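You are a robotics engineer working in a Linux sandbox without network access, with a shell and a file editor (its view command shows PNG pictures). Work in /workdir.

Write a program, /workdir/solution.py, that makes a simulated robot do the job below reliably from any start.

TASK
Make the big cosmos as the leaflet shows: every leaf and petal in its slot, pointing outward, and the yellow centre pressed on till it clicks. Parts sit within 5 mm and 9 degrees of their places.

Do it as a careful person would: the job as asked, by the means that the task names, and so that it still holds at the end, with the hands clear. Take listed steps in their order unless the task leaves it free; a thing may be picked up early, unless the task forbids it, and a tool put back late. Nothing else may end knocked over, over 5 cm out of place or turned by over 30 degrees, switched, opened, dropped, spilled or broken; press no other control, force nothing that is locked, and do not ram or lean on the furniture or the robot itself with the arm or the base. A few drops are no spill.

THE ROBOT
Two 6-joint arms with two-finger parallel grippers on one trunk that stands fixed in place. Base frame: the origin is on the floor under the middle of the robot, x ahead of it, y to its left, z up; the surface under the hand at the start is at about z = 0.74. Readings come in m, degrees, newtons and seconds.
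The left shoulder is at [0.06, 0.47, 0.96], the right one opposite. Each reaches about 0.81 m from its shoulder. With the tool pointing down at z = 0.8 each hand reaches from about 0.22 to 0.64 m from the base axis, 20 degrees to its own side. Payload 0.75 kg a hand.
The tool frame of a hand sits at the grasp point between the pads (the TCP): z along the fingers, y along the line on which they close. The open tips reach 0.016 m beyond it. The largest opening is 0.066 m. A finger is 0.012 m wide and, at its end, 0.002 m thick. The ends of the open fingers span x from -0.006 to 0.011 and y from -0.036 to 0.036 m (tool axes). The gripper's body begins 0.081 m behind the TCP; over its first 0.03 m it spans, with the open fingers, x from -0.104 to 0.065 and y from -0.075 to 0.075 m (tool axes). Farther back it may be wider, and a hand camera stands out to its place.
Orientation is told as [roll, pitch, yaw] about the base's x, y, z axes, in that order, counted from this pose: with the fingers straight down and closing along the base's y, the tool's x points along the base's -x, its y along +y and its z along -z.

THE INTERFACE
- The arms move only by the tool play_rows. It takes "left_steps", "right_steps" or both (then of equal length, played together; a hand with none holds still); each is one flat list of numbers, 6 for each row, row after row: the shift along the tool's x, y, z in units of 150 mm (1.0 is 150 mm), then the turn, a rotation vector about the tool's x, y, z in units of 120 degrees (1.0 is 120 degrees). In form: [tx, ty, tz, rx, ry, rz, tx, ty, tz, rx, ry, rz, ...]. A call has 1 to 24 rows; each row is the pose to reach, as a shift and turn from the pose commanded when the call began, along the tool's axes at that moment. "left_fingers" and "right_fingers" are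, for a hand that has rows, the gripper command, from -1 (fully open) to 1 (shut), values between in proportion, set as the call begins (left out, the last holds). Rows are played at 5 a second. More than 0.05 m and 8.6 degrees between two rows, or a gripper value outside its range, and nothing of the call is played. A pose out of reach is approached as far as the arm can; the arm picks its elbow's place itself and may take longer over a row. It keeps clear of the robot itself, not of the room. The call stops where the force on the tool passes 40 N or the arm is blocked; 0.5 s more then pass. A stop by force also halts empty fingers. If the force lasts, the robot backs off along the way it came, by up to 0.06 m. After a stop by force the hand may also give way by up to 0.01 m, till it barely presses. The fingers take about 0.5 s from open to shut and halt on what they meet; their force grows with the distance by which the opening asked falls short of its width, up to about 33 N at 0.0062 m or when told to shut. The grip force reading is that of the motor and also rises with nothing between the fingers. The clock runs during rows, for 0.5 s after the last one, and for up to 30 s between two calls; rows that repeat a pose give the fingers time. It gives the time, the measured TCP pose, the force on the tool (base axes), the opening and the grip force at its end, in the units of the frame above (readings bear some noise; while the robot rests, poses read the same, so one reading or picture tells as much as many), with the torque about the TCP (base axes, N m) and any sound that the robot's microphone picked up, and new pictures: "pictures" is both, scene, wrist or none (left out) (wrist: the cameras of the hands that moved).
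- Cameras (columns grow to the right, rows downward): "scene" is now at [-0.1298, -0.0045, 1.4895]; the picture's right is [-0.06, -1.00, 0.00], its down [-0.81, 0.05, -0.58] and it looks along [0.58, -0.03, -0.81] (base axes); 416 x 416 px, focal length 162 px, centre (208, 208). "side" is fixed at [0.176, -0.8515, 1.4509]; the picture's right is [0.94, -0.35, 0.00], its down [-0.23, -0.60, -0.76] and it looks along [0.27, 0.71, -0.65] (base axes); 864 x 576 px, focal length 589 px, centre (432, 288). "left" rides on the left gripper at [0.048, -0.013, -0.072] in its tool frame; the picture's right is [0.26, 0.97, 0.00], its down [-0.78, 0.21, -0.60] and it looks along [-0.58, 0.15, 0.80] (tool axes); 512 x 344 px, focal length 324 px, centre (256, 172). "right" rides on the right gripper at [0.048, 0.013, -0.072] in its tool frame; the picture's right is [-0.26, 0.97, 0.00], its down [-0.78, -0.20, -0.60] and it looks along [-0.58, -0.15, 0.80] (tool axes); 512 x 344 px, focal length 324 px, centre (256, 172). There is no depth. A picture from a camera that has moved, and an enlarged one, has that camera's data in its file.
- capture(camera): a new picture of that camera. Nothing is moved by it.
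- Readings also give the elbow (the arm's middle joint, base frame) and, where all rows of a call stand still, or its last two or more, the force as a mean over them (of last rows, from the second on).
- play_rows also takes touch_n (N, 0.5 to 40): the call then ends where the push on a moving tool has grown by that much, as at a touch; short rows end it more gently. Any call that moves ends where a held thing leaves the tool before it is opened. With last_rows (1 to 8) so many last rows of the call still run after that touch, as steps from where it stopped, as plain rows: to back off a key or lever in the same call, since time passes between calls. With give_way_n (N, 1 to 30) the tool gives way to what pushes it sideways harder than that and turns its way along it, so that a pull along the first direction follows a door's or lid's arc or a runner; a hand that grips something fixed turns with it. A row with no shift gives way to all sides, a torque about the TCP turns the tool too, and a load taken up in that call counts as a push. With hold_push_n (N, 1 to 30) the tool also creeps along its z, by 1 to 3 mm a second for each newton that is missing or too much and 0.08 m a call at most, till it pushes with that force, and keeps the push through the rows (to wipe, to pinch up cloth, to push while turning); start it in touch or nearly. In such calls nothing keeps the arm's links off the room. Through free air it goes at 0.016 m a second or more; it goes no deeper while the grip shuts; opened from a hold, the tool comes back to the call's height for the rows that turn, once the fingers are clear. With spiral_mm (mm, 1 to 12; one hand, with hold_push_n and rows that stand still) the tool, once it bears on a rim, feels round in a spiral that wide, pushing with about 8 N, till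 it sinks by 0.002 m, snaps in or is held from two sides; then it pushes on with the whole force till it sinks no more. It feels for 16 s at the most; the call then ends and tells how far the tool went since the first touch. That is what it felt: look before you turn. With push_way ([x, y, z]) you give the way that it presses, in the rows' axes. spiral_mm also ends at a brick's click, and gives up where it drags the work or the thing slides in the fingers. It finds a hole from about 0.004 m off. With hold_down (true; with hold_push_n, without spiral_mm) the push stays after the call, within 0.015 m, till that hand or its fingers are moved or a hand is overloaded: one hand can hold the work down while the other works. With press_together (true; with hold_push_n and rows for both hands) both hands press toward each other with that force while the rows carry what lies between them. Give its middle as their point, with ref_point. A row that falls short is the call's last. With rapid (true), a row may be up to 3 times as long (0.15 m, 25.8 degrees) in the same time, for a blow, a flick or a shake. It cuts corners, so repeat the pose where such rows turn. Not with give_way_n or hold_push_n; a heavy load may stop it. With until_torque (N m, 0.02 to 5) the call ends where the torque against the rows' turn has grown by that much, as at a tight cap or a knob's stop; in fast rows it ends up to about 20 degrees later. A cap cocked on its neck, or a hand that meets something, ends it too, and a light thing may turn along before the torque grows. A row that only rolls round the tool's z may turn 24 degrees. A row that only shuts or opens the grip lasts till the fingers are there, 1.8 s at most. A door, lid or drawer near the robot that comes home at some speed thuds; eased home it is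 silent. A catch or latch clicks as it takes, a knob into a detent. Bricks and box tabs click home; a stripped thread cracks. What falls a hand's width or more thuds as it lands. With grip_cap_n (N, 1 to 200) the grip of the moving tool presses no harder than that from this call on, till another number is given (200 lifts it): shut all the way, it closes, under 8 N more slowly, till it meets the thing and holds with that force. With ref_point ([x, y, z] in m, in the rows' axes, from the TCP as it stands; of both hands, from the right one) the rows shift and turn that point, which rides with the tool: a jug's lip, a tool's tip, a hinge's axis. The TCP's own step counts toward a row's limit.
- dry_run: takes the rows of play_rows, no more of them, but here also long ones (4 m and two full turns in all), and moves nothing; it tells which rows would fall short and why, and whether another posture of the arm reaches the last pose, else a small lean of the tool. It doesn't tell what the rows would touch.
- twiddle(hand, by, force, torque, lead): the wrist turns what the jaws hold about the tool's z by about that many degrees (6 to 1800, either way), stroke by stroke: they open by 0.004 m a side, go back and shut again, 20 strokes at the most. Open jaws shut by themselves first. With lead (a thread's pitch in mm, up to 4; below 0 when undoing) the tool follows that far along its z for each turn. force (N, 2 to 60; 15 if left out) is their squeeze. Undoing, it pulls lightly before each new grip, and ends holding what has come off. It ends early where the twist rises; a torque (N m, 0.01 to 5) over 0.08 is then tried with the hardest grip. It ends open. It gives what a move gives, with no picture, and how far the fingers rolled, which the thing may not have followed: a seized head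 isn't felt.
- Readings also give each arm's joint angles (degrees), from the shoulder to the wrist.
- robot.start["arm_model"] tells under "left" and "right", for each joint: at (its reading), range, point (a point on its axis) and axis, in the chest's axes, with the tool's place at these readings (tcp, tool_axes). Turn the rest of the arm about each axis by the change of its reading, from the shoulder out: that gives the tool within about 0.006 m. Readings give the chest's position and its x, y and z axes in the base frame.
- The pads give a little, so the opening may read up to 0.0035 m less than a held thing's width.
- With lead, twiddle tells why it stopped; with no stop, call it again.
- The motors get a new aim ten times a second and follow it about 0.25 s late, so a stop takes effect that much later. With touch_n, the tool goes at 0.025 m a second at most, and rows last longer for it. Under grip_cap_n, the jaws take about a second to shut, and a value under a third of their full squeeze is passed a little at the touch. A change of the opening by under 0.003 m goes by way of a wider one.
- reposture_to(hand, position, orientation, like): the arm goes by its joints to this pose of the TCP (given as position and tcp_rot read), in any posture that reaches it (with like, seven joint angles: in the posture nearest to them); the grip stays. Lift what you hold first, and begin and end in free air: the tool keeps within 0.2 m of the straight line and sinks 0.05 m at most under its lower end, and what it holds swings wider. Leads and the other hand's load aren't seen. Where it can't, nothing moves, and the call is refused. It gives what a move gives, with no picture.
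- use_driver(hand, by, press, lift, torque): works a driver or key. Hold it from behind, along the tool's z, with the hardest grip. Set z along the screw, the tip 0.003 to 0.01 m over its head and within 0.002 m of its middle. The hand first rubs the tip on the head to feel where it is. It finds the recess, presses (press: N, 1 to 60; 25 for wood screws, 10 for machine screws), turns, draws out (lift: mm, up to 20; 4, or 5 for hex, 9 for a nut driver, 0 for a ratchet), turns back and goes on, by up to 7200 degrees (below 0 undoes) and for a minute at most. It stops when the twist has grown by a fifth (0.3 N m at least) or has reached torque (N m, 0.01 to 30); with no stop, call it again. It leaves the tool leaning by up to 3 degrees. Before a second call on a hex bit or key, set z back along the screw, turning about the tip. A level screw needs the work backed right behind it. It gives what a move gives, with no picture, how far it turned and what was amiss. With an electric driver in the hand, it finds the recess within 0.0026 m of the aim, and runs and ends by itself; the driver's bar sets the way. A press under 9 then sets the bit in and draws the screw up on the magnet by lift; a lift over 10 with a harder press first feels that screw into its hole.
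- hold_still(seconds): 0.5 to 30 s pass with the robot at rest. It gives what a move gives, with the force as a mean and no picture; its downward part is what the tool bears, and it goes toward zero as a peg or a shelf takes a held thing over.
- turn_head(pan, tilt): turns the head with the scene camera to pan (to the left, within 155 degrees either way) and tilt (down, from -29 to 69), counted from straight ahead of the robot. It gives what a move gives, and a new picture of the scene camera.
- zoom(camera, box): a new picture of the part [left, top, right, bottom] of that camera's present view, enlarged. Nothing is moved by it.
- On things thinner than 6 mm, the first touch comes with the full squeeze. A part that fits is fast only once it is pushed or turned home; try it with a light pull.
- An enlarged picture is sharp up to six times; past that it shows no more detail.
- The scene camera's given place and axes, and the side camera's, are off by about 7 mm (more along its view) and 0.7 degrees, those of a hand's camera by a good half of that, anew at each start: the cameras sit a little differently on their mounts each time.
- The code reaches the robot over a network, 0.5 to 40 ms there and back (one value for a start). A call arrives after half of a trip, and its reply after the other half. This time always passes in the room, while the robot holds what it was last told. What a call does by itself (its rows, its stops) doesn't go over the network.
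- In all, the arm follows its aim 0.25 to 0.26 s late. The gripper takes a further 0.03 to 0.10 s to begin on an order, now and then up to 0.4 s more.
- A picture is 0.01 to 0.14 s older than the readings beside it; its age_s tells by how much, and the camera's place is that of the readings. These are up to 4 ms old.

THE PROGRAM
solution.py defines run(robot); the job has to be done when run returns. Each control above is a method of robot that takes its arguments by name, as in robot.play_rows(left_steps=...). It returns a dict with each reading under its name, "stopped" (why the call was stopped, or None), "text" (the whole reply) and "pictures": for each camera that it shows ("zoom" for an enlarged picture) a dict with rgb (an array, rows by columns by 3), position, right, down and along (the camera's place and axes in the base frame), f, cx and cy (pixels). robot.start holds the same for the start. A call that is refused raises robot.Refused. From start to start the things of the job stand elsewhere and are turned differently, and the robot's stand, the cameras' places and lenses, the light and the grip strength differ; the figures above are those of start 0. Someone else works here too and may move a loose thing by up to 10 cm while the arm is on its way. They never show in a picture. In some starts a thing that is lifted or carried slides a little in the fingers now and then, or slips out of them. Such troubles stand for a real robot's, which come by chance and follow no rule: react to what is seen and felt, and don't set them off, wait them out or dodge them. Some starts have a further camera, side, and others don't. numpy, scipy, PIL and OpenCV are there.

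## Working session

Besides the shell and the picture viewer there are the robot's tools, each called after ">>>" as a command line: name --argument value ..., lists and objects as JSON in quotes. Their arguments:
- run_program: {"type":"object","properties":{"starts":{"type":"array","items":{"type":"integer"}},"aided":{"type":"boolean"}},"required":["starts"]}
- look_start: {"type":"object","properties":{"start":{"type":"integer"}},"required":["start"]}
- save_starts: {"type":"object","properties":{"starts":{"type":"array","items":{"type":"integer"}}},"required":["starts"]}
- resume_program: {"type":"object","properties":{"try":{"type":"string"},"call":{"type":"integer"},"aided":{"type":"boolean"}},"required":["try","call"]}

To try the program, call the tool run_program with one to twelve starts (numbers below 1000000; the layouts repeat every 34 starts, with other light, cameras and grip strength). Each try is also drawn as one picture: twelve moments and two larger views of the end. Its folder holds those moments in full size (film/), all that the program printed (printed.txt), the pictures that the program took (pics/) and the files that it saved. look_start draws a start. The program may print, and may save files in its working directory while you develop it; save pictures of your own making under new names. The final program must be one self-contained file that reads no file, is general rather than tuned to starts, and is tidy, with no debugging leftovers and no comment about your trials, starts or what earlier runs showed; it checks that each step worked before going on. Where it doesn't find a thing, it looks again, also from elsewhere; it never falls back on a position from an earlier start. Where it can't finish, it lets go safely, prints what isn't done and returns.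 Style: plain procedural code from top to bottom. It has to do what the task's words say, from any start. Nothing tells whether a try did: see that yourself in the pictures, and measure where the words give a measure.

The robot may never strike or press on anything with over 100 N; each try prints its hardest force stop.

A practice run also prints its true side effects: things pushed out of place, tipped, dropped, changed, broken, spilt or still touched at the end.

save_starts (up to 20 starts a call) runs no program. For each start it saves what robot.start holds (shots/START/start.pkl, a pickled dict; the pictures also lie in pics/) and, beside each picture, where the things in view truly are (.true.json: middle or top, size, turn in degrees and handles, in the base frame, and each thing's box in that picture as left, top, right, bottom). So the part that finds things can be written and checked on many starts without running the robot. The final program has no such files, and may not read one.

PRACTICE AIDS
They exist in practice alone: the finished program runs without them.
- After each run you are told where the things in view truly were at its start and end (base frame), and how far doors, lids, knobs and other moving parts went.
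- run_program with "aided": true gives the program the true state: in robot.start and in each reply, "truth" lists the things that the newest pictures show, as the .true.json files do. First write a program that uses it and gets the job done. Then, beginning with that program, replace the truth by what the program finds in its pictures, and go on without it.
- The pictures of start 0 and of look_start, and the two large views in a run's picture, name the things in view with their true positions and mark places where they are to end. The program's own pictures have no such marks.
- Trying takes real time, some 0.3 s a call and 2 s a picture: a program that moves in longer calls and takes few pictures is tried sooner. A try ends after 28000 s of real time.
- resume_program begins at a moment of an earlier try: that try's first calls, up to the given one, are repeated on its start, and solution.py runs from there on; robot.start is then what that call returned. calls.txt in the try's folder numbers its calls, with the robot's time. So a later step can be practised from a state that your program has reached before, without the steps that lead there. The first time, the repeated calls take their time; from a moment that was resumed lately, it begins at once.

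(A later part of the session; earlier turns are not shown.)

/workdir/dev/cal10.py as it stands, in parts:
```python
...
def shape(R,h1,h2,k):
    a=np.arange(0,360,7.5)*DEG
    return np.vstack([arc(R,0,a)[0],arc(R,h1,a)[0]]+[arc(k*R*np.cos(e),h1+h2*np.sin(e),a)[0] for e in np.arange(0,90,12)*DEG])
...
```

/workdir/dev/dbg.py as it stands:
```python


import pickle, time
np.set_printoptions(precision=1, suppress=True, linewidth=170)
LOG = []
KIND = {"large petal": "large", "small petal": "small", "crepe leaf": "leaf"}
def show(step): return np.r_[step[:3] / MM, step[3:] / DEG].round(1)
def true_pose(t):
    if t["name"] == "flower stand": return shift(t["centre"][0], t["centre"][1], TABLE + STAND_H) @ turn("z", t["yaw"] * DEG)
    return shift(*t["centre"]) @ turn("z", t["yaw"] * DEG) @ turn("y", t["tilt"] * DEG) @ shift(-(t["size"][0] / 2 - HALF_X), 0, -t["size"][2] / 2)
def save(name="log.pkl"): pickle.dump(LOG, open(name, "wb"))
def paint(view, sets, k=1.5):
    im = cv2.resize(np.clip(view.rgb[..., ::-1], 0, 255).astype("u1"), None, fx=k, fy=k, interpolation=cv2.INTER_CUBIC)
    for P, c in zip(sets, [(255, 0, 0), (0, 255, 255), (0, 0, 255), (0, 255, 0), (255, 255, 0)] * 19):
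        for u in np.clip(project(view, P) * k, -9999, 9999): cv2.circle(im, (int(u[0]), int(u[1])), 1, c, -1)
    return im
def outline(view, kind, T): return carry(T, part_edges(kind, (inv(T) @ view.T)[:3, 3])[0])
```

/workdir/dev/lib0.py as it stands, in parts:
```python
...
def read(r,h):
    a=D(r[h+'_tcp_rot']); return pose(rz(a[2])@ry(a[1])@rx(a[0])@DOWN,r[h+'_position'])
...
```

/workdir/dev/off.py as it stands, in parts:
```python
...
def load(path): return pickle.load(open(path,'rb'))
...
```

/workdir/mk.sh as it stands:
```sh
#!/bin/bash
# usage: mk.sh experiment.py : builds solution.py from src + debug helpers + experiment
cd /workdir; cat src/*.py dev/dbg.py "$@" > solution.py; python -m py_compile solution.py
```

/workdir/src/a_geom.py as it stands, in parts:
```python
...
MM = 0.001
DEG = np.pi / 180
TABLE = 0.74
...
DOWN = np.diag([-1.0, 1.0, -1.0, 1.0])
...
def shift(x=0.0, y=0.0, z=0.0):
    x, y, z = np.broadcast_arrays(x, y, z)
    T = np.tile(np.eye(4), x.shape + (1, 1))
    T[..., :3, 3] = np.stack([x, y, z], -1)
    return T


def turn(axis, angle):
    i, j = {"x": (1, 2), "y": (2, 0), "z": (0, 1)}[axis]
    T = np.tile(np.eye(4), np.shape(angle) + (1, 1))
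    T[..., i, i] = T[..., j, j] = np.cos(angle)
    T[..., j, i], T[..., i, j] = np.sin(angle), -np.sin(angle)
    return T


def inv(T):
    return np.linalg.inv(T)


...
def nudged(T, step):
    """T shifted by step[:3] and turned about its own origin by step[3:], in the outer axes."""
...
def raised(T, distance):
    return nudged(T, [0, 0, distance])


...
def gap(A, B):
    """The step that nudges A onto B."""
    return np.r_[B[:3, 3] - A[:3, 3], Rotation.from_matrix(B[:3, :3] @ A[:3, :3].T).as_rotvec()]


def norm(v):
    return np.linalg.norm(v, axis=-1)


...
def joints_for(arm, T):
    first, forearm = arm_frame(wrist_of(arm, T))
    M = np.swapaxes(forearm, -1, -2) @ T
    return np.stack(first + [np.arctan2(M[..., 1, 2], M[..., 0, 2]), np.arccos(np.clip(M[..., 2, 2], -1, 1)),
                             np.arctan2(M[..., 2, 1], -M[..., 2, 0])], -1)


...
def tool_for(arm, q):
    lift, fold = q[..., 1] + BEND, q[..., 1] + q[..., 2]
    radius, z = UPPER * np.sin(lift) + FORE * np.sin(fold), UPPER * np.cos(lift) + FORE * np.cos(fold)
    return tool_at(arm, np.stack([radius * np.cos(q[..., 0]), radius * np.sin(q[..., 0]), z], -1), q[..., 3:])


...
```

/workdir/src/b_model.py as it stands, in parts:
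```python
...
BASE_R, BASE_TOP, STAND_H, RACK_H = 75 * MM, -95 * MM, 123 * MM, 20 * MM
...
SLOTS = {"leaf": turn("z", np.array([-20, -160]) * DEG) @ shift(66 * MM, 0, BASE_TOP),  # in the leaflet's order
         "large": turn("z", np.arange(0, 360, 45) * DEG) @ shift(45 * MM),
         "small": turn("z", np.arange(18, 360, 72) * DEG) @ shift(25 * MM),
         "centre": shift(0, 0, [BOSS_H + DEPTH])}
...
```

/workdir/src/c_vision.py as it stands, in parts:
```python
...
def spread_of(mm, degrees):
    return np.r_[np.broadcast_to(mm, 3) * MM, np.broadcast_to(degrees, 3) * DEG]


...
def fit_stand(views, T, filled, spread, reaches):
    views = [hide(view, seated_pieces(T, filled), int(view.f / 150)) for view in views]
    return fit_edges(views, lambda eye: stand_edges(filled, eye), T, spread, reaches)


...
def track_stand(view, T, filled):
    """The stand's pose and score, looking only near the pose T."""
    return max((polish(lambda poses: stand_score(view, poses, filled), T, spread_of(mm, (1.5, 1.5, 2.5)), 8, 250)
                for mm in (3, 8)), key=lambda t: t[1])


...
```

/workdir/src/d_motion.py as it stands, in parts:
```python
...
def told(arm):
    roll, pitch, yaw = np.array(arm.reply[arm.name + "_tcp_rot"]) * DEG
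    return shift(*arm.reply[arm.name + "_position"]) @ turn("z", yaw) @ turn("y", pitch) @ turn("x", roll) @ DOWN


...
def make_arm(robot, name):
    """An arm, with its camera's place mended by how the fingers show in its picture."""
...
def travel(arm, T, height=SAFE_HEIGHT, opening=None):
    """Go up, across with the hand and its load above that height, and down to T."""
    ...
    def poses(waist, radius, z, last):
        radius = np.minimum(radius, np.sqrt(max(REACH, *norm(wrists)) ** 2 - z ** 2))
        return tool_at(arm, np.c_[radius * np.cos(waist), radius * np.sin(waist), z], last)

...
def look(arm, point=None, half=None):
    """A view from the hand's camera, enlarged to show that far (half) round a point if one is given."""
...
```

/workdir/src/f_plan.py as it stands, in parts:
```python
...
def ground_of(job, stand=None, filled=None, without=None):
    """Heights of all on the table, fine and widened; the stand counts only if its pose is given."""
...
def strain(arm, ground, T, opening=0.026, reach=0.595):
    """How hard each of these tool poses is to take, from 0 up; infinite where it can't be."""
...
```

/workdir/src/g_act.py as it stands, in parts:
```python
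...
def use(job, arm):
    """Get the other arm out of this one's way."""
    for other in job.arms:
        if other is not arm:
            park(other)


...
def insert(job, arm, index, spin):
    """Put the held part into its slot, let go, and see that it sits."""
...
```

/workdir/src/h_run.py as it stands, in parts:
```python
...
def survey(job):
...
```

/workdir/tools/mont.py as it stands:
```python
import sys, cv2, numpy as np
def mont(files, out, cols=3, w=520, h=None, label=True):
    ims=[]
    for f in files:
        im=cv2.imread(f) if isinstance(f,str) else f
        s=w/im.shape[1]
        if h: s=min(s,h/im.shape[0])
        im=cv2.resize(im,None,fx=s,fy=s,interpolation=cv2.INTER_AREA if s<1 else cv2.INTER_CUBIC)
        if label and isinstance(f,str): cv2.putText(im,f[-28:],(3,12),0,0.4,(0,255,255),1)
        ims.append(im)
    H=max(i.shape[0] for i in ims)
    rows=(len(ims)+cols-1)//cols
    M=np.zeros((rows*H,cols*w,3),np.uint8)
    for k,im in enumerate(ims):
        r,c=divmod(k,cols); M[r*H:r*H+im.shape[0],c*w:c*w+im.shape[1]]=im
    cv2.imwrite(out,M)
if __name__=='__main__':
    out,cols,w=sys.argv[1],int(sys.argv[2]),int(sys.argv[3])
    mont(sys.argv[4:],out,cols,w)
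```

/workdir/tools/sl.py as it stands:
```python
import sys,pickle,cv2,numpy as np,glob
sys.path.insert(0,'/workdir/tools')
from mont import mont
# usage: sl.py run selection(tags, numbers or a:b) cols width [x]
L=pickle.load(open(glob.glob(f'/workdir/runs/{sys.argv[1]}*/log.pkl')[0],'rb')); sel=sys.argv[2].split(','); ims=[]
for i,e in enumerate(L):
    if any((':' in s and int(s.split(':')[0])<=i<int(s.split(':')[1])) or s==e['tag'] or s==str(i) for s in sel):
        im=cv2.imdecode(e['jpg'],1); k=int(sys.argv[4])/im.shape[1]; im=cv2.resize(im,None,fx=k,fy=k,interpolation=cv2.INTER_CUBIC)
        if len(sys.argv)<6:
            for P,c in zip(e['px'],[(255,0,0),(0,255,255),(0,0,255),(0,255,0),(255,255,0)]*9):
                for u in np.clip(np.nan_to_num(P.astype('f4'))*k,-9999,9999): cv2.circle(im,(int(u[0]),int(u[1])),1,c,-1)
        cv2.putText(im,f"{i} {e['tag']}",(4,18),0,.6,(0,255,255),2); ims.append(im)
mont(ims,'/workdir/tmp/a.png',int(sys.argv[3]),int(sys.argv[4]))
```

View /workdir/tmp/a.png

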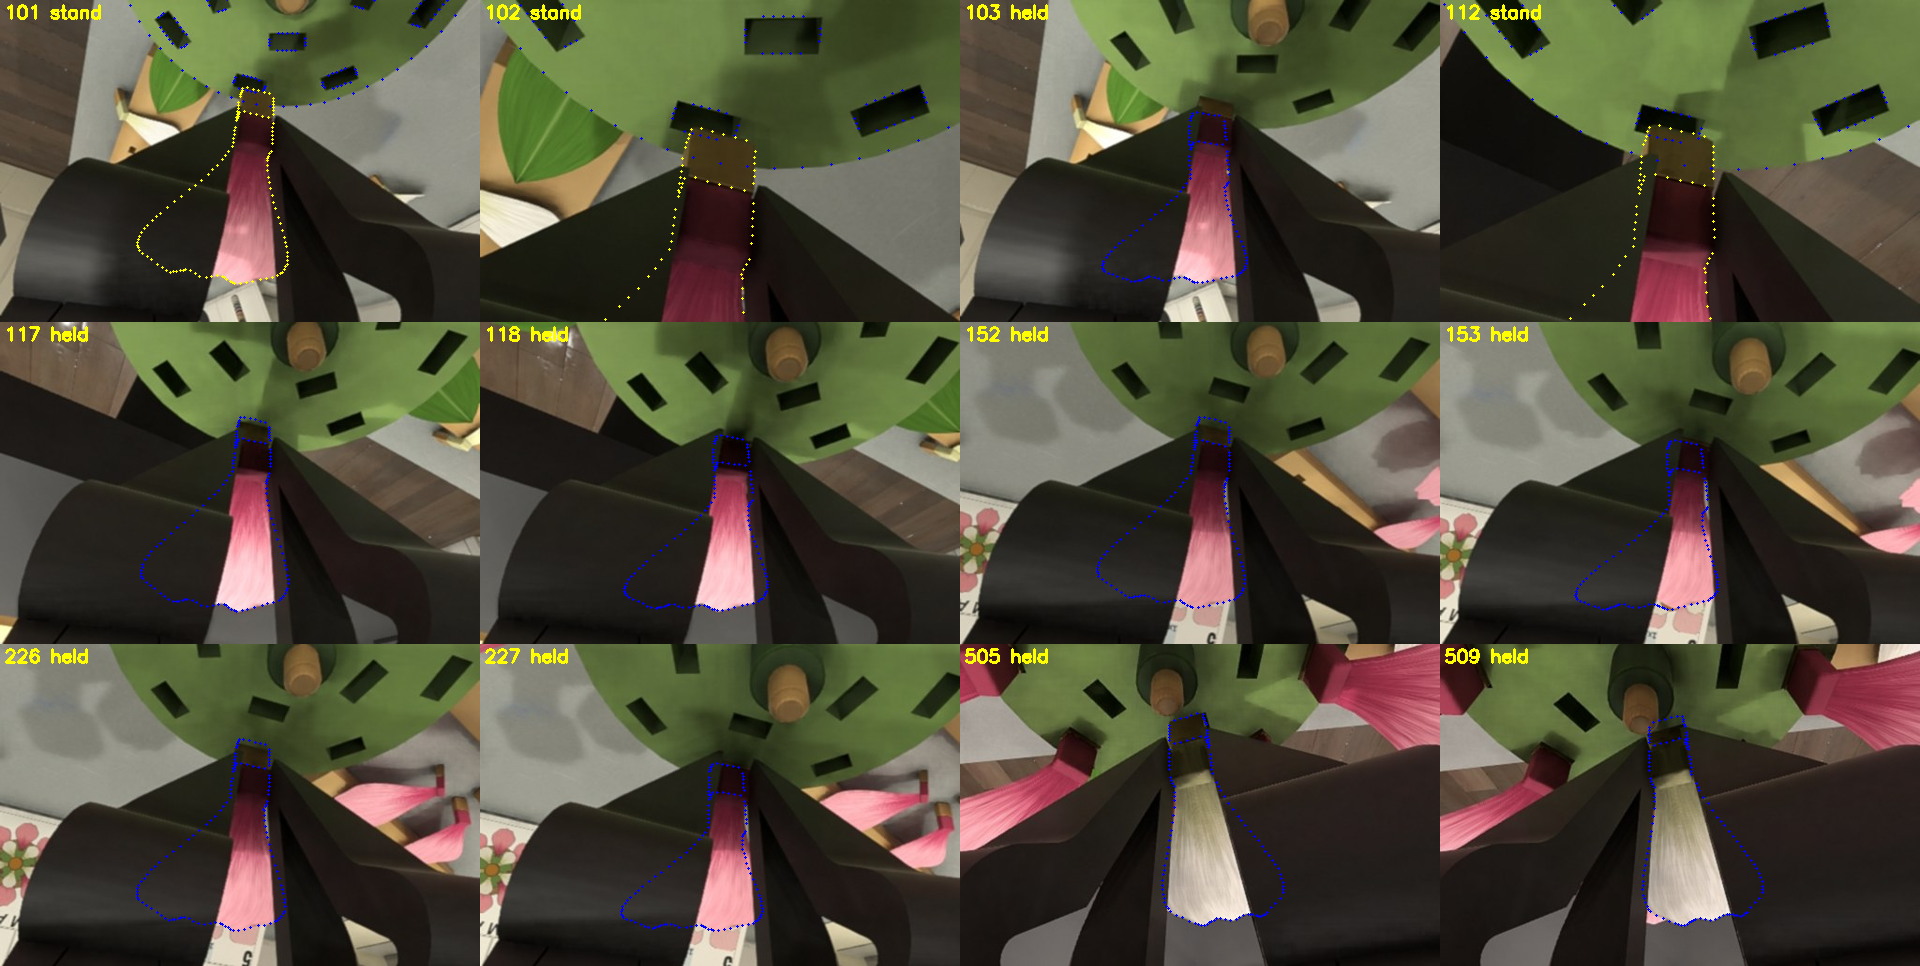

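```bash
cd /workdir; (grep -B1 "!!" runs/020_start2/dev.txt | head -6;  grep -B1 "!!" runs/020_start3/dev.txt | head -9;  grep -B1 "!!" runs/020_start1/dev.txt | head -9| tail -6) | grep -v "^--" | sed 's/  */ /g' | cut -c1-330; python tools/sl.py 020_start2 35,36,37,42 4 480; cp tmp/a.png tmp/b1.png; python tools/sl.py 020_start3 29,30,37,38 4 480;  cp tmp/a.png tmp/b2.png; python tools/sl.py 020_start1 58,59,62,63 4 480; python -c "
import cv2,numpy as np
cv2.imwrite('tmp/a.png',np.vstack([cv2.imread(f'tmp/{n}.png') for n in ('b1','b2','a')]))"
```

```text
[294s/164] TAKE left leaf [425. -75.] tilt34 grip 5f[33. 0. 37.] askew0 cost0.23 w0.576 see #35 [0.81] [17. -9. 1. 0. 1. 2.] fol #36 0.91 [-4. 4. -7. -0. -1. -0.] fol #37 0.93 [ 1. 0. -0. 0. 0. -0.] at [ 2.1 3. -5.6] shut2.1 
 !! the fingers missed the leaf part [0.81] {'stand': 0.83, 'part': 0.93, 'track': 1.85} #38
[396s/230] TAKE left leaf [ 395. -119.] tilt43 grip 12f[33. 0. 37.] askew12 cost0.44 w0.476 see #41 [0.59] [ 21. 6. -13. 40. 25. 21.] 
 !! the leaf part was lost from sight [0.59] {'stand': 0.99, 'part': 0.2, 'track': 2.71} #42
[174s/82] TAKE right leaf [ 564. -395.] tilt35 grip -34[-1.5 0. 20. ] askew0 cost1.13 w0.511 see #28 [0.96] [-14. -6. -3. -2. 3. 2.] fol #29 0.25 [-3. 5. 3. 1. -1. 1.] fol #30 0.31 [ 1. 1. 2. 1. 0. -0.] at [ 0.6 -0.1 0.3] shut0.0 
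 !! the fingers missed the leaf part [0.96] {'stand': 0.86, 'part': 0.31, 'track': 1.95} #31
[284s/154] TAKE left leaf [400. 100.] tilt34 grip 5f[33. 0. 37.] askew0 cost0.13 w0.497 see #37 [0.93] [ -6. -21. -2. -1. -1. -1.] 
 !! the leaf part was lost from sight [0.93] {'stand': 0.97, 'part': 0.18, 'track': 2.69} #38
[341s/182] TAKE left leaf [408. 82.] tilt28 grip 12f[33. 0. 37.] askew0 cost0.40 w0.496 see #40 [0.97] [-14. -4. -2. 4. -5. 4.] fol #41 0.26 [ 2. -1. -3. 2. 3. -4.] 
 !! the leaf part was lost from sight [0.97] {'stand': 0.97, 'part': 0.22, 'track': 2.68} #42
[354s/162] TAKE left leaf [592. 51.] tilt25 grip -62f[ 1.2 0. 19. ] askew34 cost2.49 w0.576 see #57 [0.98] [-11. 1. -4. 8. 1. 11.] fol #58 0.29 [ 1. -1. -5. -1. 1. -2.] 
 !! the leaf part was lost from sight [0.98] {'stand': 0.99, 'part': 0.24, 'track': 2.76} #59
[467s/244] TAKE right leaf [465. -92.] tilt160 grip -140f[ 1.6 0. 16.9] askew0 cost3.12 w0.420 see #62 [0.99] [ 44. 10. -48. 4. 4. 2.] 
 !! the leaf part was lost from sight [0.99] {'stand': 0.99, 'part': 0.24, 'track': 2.74} #63
```

View /workdir/tmp/a.png

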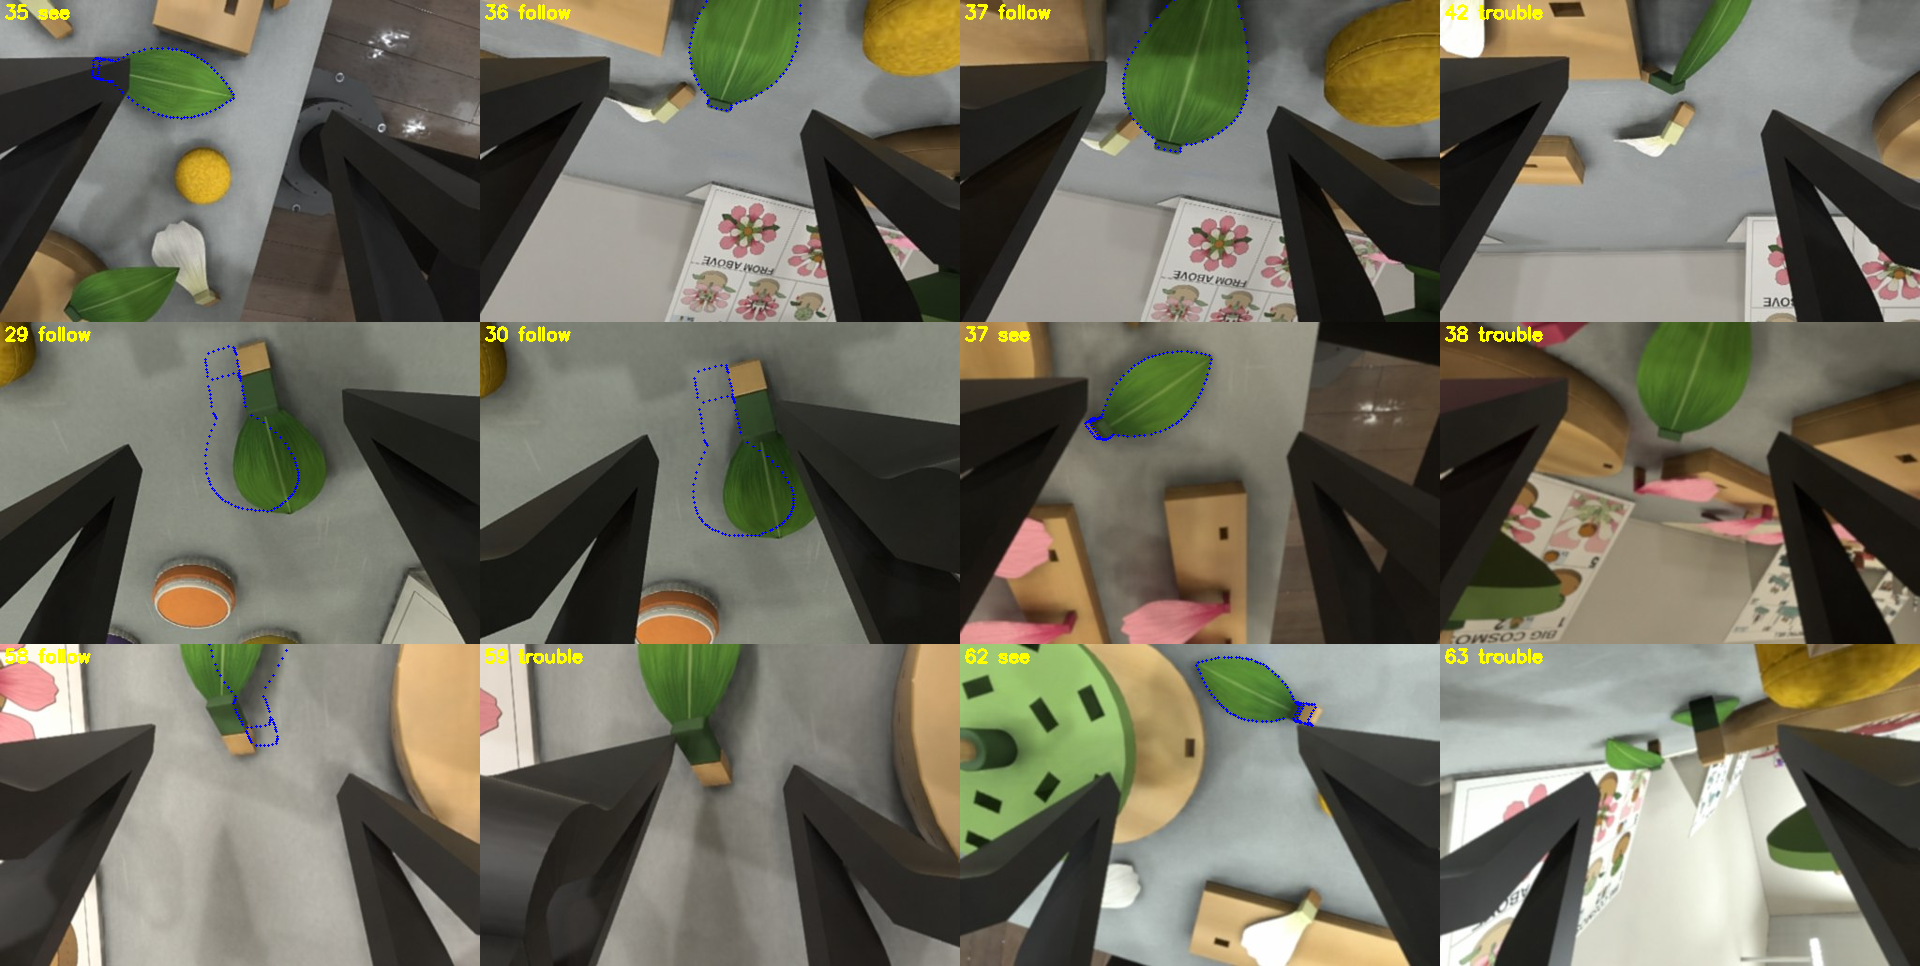

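```bash
cd /workdir; cat > dev/e12.py <<'EOF'

def run(robot):
    job = Record(robot=robot, arms=[make_arm(robot, name) for name in ("left", "right")], boxes=None, cells=None,
                 stand=None, goal=None, placed_for=None, parts=[], ghosts=[], failed=[], stale=True, tumbled=False,
                 filled={kind: np.zeros(len(slots), bool) for kind, slots in SLOTS.items()})
    survey(job)
    rng = np.random.default_rng(1)
    ground = ground_of(job, job.stand)
    for arm in job.arms:
        use(job, arm); poses = []
        while len(poses) < 20:
            R = turn("z", rng.uniform(-3.14, 3.14)) @ turn("y", rng.uniform(-.8, .5)) @ turn("x", rng.uniform(-.4, .4)) @ DOWN
            ray = (R @ arm.mount @ turn("x", rng.uniform(0, .3)) @ turn("y", rng.uniform(-.2, .2)))[:3, 2]
            R[:3, 3] = job.stand[:3, 3] - rng.uniform(.17, .33) * ray - R[:3, :3] @ arm.mount[:3, 3]
            if ray[2] < -.55 and np.isfinite(strain(arm, ground, raised(R, -.03), .066)): poses.append(R)
        for T in sorted(poses, key=lambda T: joints_for(arm, T)[5]):
            try: travel(arm, T, .92)
            except Trouble: continue
            view = look(arm)
            S, sc = max((track_stand(view, nudged(job.stand, rng.normal(size=3) * .008 * k), job.filled) for k in (0, 1, 1)), key=lambda t: t[1])
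            S, met = fit_stand([view], S, job.filled, spread_of(8, 4), (3, 2, 1.2, 0.8, 0.5, .5))
            LOG.append(dict(arm=arm.name, told=told(arm), S=inv(view.tool) @ S, met=met, sc=sc, scene=job.stand, aim=arm.aim, true=true_pose([t for t in robot.start["truth"] if t["name"] == "flower stand"][0])))
    save()
EOF
./mk.sh dev/e12.py
```

```text
(no output)
```

>>> run_program --starts '[1,3,5]' --aided true

```text
start 1: the program ran to its end; ended at 145 s after 90 calls; force stops 0; side effects: none; picture: runs/021_start1/film.png
truly, at the start (base frame, m): flower stand middle [0.445, 0.056, 0.816], turned 81.0 degrees; large petal middle [0.34, 0.436, 0.767], turned -1.0 degrees; large petal middle [0.338, 0.366, 0.767], turned -1.0 degrees; large petal middle [0.337, 0.296, 0.767], turned -1.0 degrees; large petal middle [0.335, 0.226, 0.767], turned -1.0 degrees; large petal middle [0.565, 0.51, 0.742], turned 93.0 degrees; large petal middle [0.525, 0.399, 0.742], turned -149.0 degrees; large petal middle [0.478, 0.294, 0.767], turned -1.0 degrees; large petal middle [0.483, 0.2, 0.752], turned -175.0 degrees; small petal middle [0.311, 0.135, 0.742], turned -13.0 degrees; small petal middle [0.34, -0.115, 0.752], turned 155.0 degrees; small petal middle [0.316, 0.046, 0.742], turned -56.0 degrees; small petal middle [0.608, -0.173, 0.742], turned 88.0 degrees; small petal middle [0.34, -0.373, 0.742], turned 51.0 degrees; crepe leaf middle [0.58, 0.01, 0.742], turned -94.0 degrees; crepe leaf middle [0.507, -0.411, 0.742], turned -123.0 degrees
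truly, at the end (base frame, m): flower stand middle [0.46, -0.004, 0.816], turned 78.0 degrees; large petal middle [0.34, 0.436, 0.767], turned -1.0 degrees; large petal middle [0.338, 0.366, 0.767], turned -1.0 degrees; large petal middle [0.337, 0.296, 0.767], turned -1.0 degrees; large petal middle [0.335, 0.226, 0.767], turned -1.0 degrees; large petal middle [0.565, 0.51, 0.742], turned 93.0 degrees; large petal middle [0.525, 0.399, 0.742], turned -149.0 degrees; large petal middle [0.478, 0.294, 0.767], turned -1.0 degrees; large petal middle [0.483, 0.2, 0.752], turned -175.0 degrees; small petal middle [0.311, 0.135, 0.742], turned -13.0 degrees; small petal middle [0.34, -0.115, 0.752], turned 155.0 degrees; small petal middle [0.316, 0.046, 0.742], turned -56.0 degrees; small petal middle [0.608, -0.173, 0.742], turned 88.0 degrees; small petal middle [0.34, -0.373, 0.742], turned 51.0 degrees; crepe leaf middle [0.58, 0.01, 0.742], turned -94.0 degrees; crepe leaf middle [0.507, -0.411, 0.742], turned -123.0 degrees

start 3: the program ran to its end; ended at 150 s after 90 calls; force stops 0; side effects: none; picture: runs/021_start3/film.png
truly, at the start (base frame, m): flower stand middle [0.484, 0.022, 0.816], turned -89.0 degrees; large petal middle [0.336, 0.47, 0.742], turned 37.0 degrees; large petal middle [0.343, 0.31, 0.767], turned 3.0 degrees; large petal middle [0.347, 0.24, 0.767], turned 3.0 degrees; large petal middle [0.339, -0.019, 0.742], turned -113.0 degrees; large petal middle [0.597, 0.363, 0.742], turned 3.0 degrees; large petal middle [0.484, 0.32, 0.767], turned 0.0 degrees; large petal middle [0.484, 0.25, 0.767], turned 0.0 degrees; large petal middle [0.485, 0.157, 0.752], turned 172.0 degrees; small petal middle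 [0.298, -0.137, 0.752], turned -73.0 degrees; small petal middle [0.45, -0.11, 0.742], turned 13.0 degrees; small petal middle [0.619, -0.112, 0.742], turned -15.0 degrees; small petal middle [0.591, -0.208, 0.742], turned -55.0 degrees; small petal middle [0.554, -0.283, 0.742], turned 121.0 degrees; crepe leaf middle [0.451, -0.241, 0.77], turned -11.0 degrees; crepe leaf middle [0.563, -0.44, 0.742], turned -78.0 degrees
truly, at the end (base frame, m): flower stand middle [0.565, 0.037, 0.816], turned -87.0 degrees; large petal middle [0.336, 0.47, 0.742], turned 37.0 degrees; large petal middle [0.343, 0.31, 0.767], turned 3.0 degrees; large petal middle [0.347, 0.24, 0.767], turned 3.0 degrees; large petal middle [0.339, -0.019, 0.742], turned -113.0 degrees; large petal middle [0.597, 0.363, 0.742], turned 3.0 degrees; large petal middle [0.484, 0.32, 0.767], turned 0.0 degrees; large petal middle [0.484, 0.25, 0.767], turned 0.0 degrees; large petal middle [0.485, 0.157, 0.752], turned 172.0 degrees; small petal middle [0.298, -0.137, 0.752], turned -73.0 degrees; small petal middle [0.45, -0.11, 0.742], turned 13.0 degrees; small petal middle [0.619, -0.112, 0.742], turned -15.0 degrees; small petal middle [0.591, -0.208, 0.742], turned -55.0 degrees; small petal middle [0.554, -0.283, 0.742], turned 121.0 degrees; crepe leaf middle [0.451, -0.241, 0.77], turned -11.0 degrees; crepe leaf middle [0.563, -0.44, 0.742], turned -78.0 degrees

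start 5: the program ran to its end; ended at 136 s after 89 calls; force stops 0; side effects: none; picture: runs/021_start5/film.png
truly, at the start (base frame, m): flower stand middle [0.575, 0.113, 0.816], turned -24.0 degrees; large petal middle [0.377, 0.581, 0.752], turned -111.0 degrees; large petal middle [0.399, 0.45, 0.767], turned 1.0 degrees; large petal middle [0.347, 0.347, 0.752], turned 1.0 degrees; large petal middle [0.379, 0.239, 0.752], turned 106.0 degrees; large petal middle [0.663, 0.532, 0.742], turned 131.0 degrees; large petal middle [0.534, 0.47, 0.767], turned 0.0 degrees; large petal middle [0.534, 0.4, 0.767], turned 0.0 degrees; large petal middle [0.598, 0.284, 0.742], turned 2.0 degrees; small petal middle [0.35, 0.034, 0.745], turned 31.0 degrees; small petal middle [0.405, 0.133, 0.742], turned 1.0 degrees; small petal middle [0.392, -0.1, 0.772], turned 0.0 degrees; small petal middle [0.343, -0.289, 0.742], turned 176.0 degrees; small petal middle [0.69, -0.093, 0.742], turned -14.0 degrees; crepe leaf middle [0.46, -0.036, 0.742], turned -175.0 degrees; crepe leaf middle [0.514, -0.185, 0.77], turned 0.0 degrees
truly, at the end (base frame, m): flower stand middle [0.575, 0.113, 0.816], turned -24.0 degrees; large petal middle [0.377, 0.581, 0.752], turned -111.0 degrees; large petal middle [0.399, 0.45, 0.767], turned 1.0 degrees; large petal middle [0.347, 0.347, 0.752], turned 1.0 degrees; large petal middle [0.379, 0.239, 0.752], turned 106.0 degrees; large petal middle [0.663, 0.532, 0.742], turned 131.0 degrees; large petal middle [0.534, 0.47, 0.767], turned 0.0 degrees; large petal middle [0.534, 0.4, 0.767], turned 0.0 degrees; large petal middle [0.598, 0.284, 0.742], turned 2.0 degrees; small petal middle [0.35,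 0.034, 0.745], turned 31.0 degrees; small petal middle [0.405, 0.133, 0.742], turned 1.0 degrees; small petal middle [0.392, -0.1, 0.772], turned 0.0 degrees; small petal middle [0.343, -0.289, 0.742], turned 176.0 degrees; small petal middle [0.69, -0.093, 0.742], turned -14.0 degrees; crepe leaf middle [0.46, -0.036, 0.742], turned -175.0 degrees; crepe leaf middle [0.514, -0.185, 0.77], turned 0.0 degrees
```

```bash
cd /workdir; cat > dev/tw.py <<'EOF'
import pickle,sys,glob
exec(''.join(open(f).read() for f in sorted(glob.glob('/workdir/src/*.py'))+['/workdir/dev/dbg.py']))
END={1:(.46,-.004,78),3:(.565,.037,-87),5:(.575,.113,-24)}
DATA={}
for s in (1,3,5):
    L=pickle.load(open(f'/workdir/runs/021_start{s}/log.pkl','rb'))
    for name,side in (('left',1),('right',-1)):
        arm=Record(shoulder=np.array([.06,.47*side,.96])); rows=[]
        for e in L:
            if e['arm']!=name or e['met']<.8: continue
            c=[e['true'],shift(*END[s][:2],TABLE+STAND_H)@turn('z',END[s][2]*DEG)]
            T=min((S@inv(e['S']) for S in c),key=lambda T:norm(gap(e['told'],T)[:3]))
            rows.append((joints_for(arm,e['told']),e['told'],T))
        DATA[s,name]=(arm,rows)
        if __name__=='__main__':
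            print(s,name,len(rows))
            if s==5 or len(rows)<14:
                for q,A,T in rows[::2]: print('  ',(q/DEG).round(),show(gap(A,T)))
EOF
python dev/tw.py
```

```text
1 left 3
   [-42.  24.  65.  -1.  85.  38.] [ 2.6 -1.7 -1.8  2.  -2.4 -1.6]
   [-58.  39.  38.  25.  98. 101.] [-0.5 -3.2  0.9  1.1 -2.8 -1.3]
1 right 5
   [ 41.  29.  74.  25.  56. -93.] [ 1.1 -2.5  0.9  1.1  1.4 -2.2]
   [ 44.  38.  58.  20.  69. -58.] [ 0.8 -2.   1.   1.1  1.2 -1.9]
   [ 74.  46.  35. -18.  82.  78.] [ 0.7 -0.5 -2.7  0.7  1.1 -1.8]
3 left 0
3 right 1
   [ 37.  38.  56.  16.  68. -46.] [ 2.2 -5.   2.   2.4  3.6 -2.4]
5 left 20
   [ -33.   45.   40.   -0.   76. -162.] [ 1.2  0.2 -3.2  3.1 -0.3 -0. ]
   [ -49.   44.   23.    0.   95. -112.] [ 1.8  1.8 -4.2  2.6 -1.3  0.7]
   [-26.  50.  30. -25.  96. -85.] [ 0.5  0.4 -6.5  3.4 -0.3 -0.1]
   [-47.  29.  70.  18.  62. -30.] [ 2.2 -1.7 -0.8  3.2 -1.5 -0.4]
   [-39.  29.  73.  -1.  52. -12.] [ 0.4 -1.  -4.2  3.1 -1.  -1. ]
   [-27.  47.  34. -24.  96.  13.] [ 0.5 -0.2 -6.7  3.2 -0.5 -0.1]
   [-29.  30.  55.  -3.  83.  43.] [ 0.9 -0.3 -2.7  3.3 -0.6 -0.2]
   [-32.  20.  68.   7.  79.  50.] [ 1.3 -0.6 -1.5  3.3 -0.8 -0.2]
   [-18.  26.  64. -22.  93.  57.] [-0.1 -0.3 -4.2  3.5  0.2 -0.8]
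   [-37.  34.  59.   1.  73.  68.] [ 0.9  0.  -2.8  3.2 -1.1 -0.4]
5 right 20
   [ 37.  53.  20.  20.  82. -71.] [-0.8  1.1  1.5  0.5 -3.1  3.7]
   [ 51.  52.  22.  -8.  84. -44.] [-2.   2.5  0.8 -0.5 -1.5  4.7]
   [ 50.  42.  50.  -1.  56. -39.] [-2.1  1.6  1.7 -0.4 -2.5  4. ]
   [ 45.  23.  72.  12.  53. -18.] [-0.5  0.5  3.  -0.  -2.8  3.8]
   [ 55.  51.  26. -11.  77.  -5.] [-2.8  2.4  1.2 -0.6 -1.6  4.7]
   [51. 31. 65.  8. 48.  5.] [-1.4  0.7  2.9 -0.1 -2.9  3.6]
   [53. 43. 44.  3. 68.  9.] [-1.8  2.1  1.7  0.3 -2.1  4.2]
   [49. 28. 62.  6. 63. 20.] [-1.   1.5  2.   0.2 -2.3  4.1]
   [52. 39. 52. -5. 54. 27.] [-2.3  1.5  1.9 -0.6 -2.3  4. ]
   [53. 55. 28. -4. 78. 39.] [-1.8  2.4  1.1  0.1 -1.4  4.6]
```

```bash
cd /workdir; cat > dev/tw2.py <<'EOF'
import sys; sys.path.insert(0,'/workdir/dev')
from tw import *
W=np.r_[[1/MM]*3,[1/(.3*DEG)]*3]
def J(arm,q): return np.array([gap(tool_for(arm,q),tool_for(arm,q+1e-5*e))/1e-5 for e in np.eye(6)]).T
def feats(arm,q,A,which):
    j=J(arm,q); R=A[:3,:3]; Z=np.zeros((3,3)); I=np.eye(3); R1=turn('z',q[0])[:3,:3]
    F={'joint':j*DEG,'wrot':np.r_[Z,I]*DEG,'wpos':np.r_[I,Z]*MM,'trot':np.r_[Z,R]*DEG,'tpos':np.r_[R,Z]*MM,'jrot':j*DEG*np.r_[0,0,0,1,1,1][:,None],'arot':np.r_[Z,R1]*DEG,
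       'flex':(j*j[2]/.4)[:,1:5]*DEG}
    return np.hstack([F[w] for w in which])
for key in ((5,'left'),(5,'right')):
    arm,rows=DATA[key]
    y=np.concatenate([gap(A,T)*W for q,A,T in rows])
    for which in (['wrot','wpos'],['arot','wpos'],['joint'],['joint','wpos'],['joint','flex'],['joint','flex','wpos'],['jrot','wpos'],['joint','flex','wpos','trot','tpos'],['joint','wrot','wpos']):
        X=np.vstack([feats(arm,q,A,which)*W[:,None] for q,A,T in rows])
        p=np.linalg.solve(X.T@X+np.eye(X.shape[1])/9,X.T@y); r=(y-X@p).reshape(-1,6)
        print(key,which,'rms',(np.sqrt((r**2).mean(0))*[1,1,1,.3,.3,.3]).round(2).tolist(),p.round(1))
EOF
python dev/tw2.py
```

```text
(5, 'left') ['wrot', 'wpos'] rms [1.12, 0.92, 2.02, 0.2, 0.52, 0.58] [ 3.2 -0.7 -0.3  1.  -0.4 -3.6]
(5, 'left') ['arot', 'wpos'] rms [1.12, 0.92, 2.02, 0.14, 0.16, 0.58] [ 3.1  1.2 -0.3  1.  -0.4 -3.6]
(5, 'left') ['joint'] rms [1.18, 1.12, 1.07, 0.3, 0.17, 0.15] [-1.   1.  -1.2  3.2  1.2 -0.7]
(5, 'left') ['joint', 'wpos'] rms [0.51, 0.73, 0.65, 0.15, 0.15, 0.11] [-0.7  0.2 -0.1  3.1  1.  -0.3  1.6 -4.8 -0.2]
(5, 'left') ['joint', 'flex'] rms [1.15, 0.87, 0.58, 0.21, 0.23, 0.16] [-1.   1.6 -3.1  3.2  1.3 -0.7  0.4 -2.   0.7 -0.4]
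(5, 'left') ['joint', 'flex', 'wpos'] rms [0.42, 0.69, 0.52, 0.14, 0.15, 0.11] [-0.7  0.3 -1.   3.1  1.  -0.3 -0.1 -0.8 -0.  -0.7  1.3 -4.5 -0.1]
(5, 'left') ['jrot', 'wpos'] rms [1.12, 0.92, 2.02, 0.11, 0.14, 0.09] [-0.3  0.2  0.2  3.1  0.9  0.1  1.  -0.4 -3.6]
(5, 'left') ['joint', 'flex', 'wpos', 'trot', 'tpos'] rms [0.49, 0.4, 0.52, 0.11, 0.11, 0.1] [-0.7  0.6 -1.2  3.1  1.  -0.2  0.1 -1.1  0.3  0.3  1.3 -4.  -0.4 -0.2  0.  -0.2 -0.6  0.1 -1. ]
(5, 'left') ['joint', 'wrot', 'wpos'] rms [0.42, 0.66, 0.55, 0.12, 0.13, 0.09] [-0.7  0.3 -0.1  2.7  1.  -0.2  0.4 -0.2  0.3  2.5 -3.1 -0.3]
(5, 'right') ['wrot', 'wpos'] rms [1.17, 0.64, 0.61, 0.61, 0.55, 0.36] [-0.1 -2.3  4.1 -1.7  1.6  1.9]
(5, 'right') ['arot', 'wpos'] rms [1.17, 0.64, 0.61, 0.84, 0.57, 0.36] [-1.7 -1.4  4.1 -1.7  1.6  1.9]
(5, 'right') ['joint'] rms [1.05, 0.87, 0.88, 0.15, 0.14, 0.1] [ 0.1 -0.9  1.6  0.5 -1.8 -4.7]
(5, 'right') ['joint', 'wpos'] rms [0.28, 0.32, 0.35, 0.04, 0.05, 0.06] [ 0.2  0.2 -0.1  0.4 -1.4 -4.6 -1.9 -4.3  1.4]
(5, 'right') ['joint', 'flex'] rms [0.93, 0.85, 0.42, 0.15, 0.16, 0.12] [ 0.1 -2.2  2.7  0.5 -1.9 -4.7 -0.8  1.1 -1.  -0.4]
(5, 'right') ['joint', 'flex', 'wpos'] rms [0.24, 0.26, 0.29, 0.04, 0.07, 0.06] [ 0.2 -0.3  0.2  0.4 -1.5 -4.5 -0.2  0.2 -0.4 -0.8 -1.6 -4.   0.6]
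(5, 'right') ['jrot', 'wpos'] rms [1.17, 0.64, 0.61, 0.03, 0.05, 0.06] [ 0.3  0.   0.   0.4 -1.4 -4.5 -1.7  1.6  1.9]
(5, 'right') ['joint', 'flex', 'wpos', 'trot', 'tpos'] rms [0.13, 0.2, 0.28, 0.04, 0.05, 0.06] [ 0.2 -0.2  0.2  0.4 -1.5 -2.3 -0.2  0.2  0.1 -0.3 -1.6 -3.6 -1.1 -0.   0.1 -2.3 -0.3  0.1 -1.7]
(5, 'right') ['joint', 'wrot', 'wpos'] rms [0.27, 0.29, 0.34, 0.04, 0.05, 0.06] [ 0.2  0.2 -0.1  0.6 -1.4 -4.4 -0.2 -0.2  0.2 -1.8 -4.4  0.8]
```

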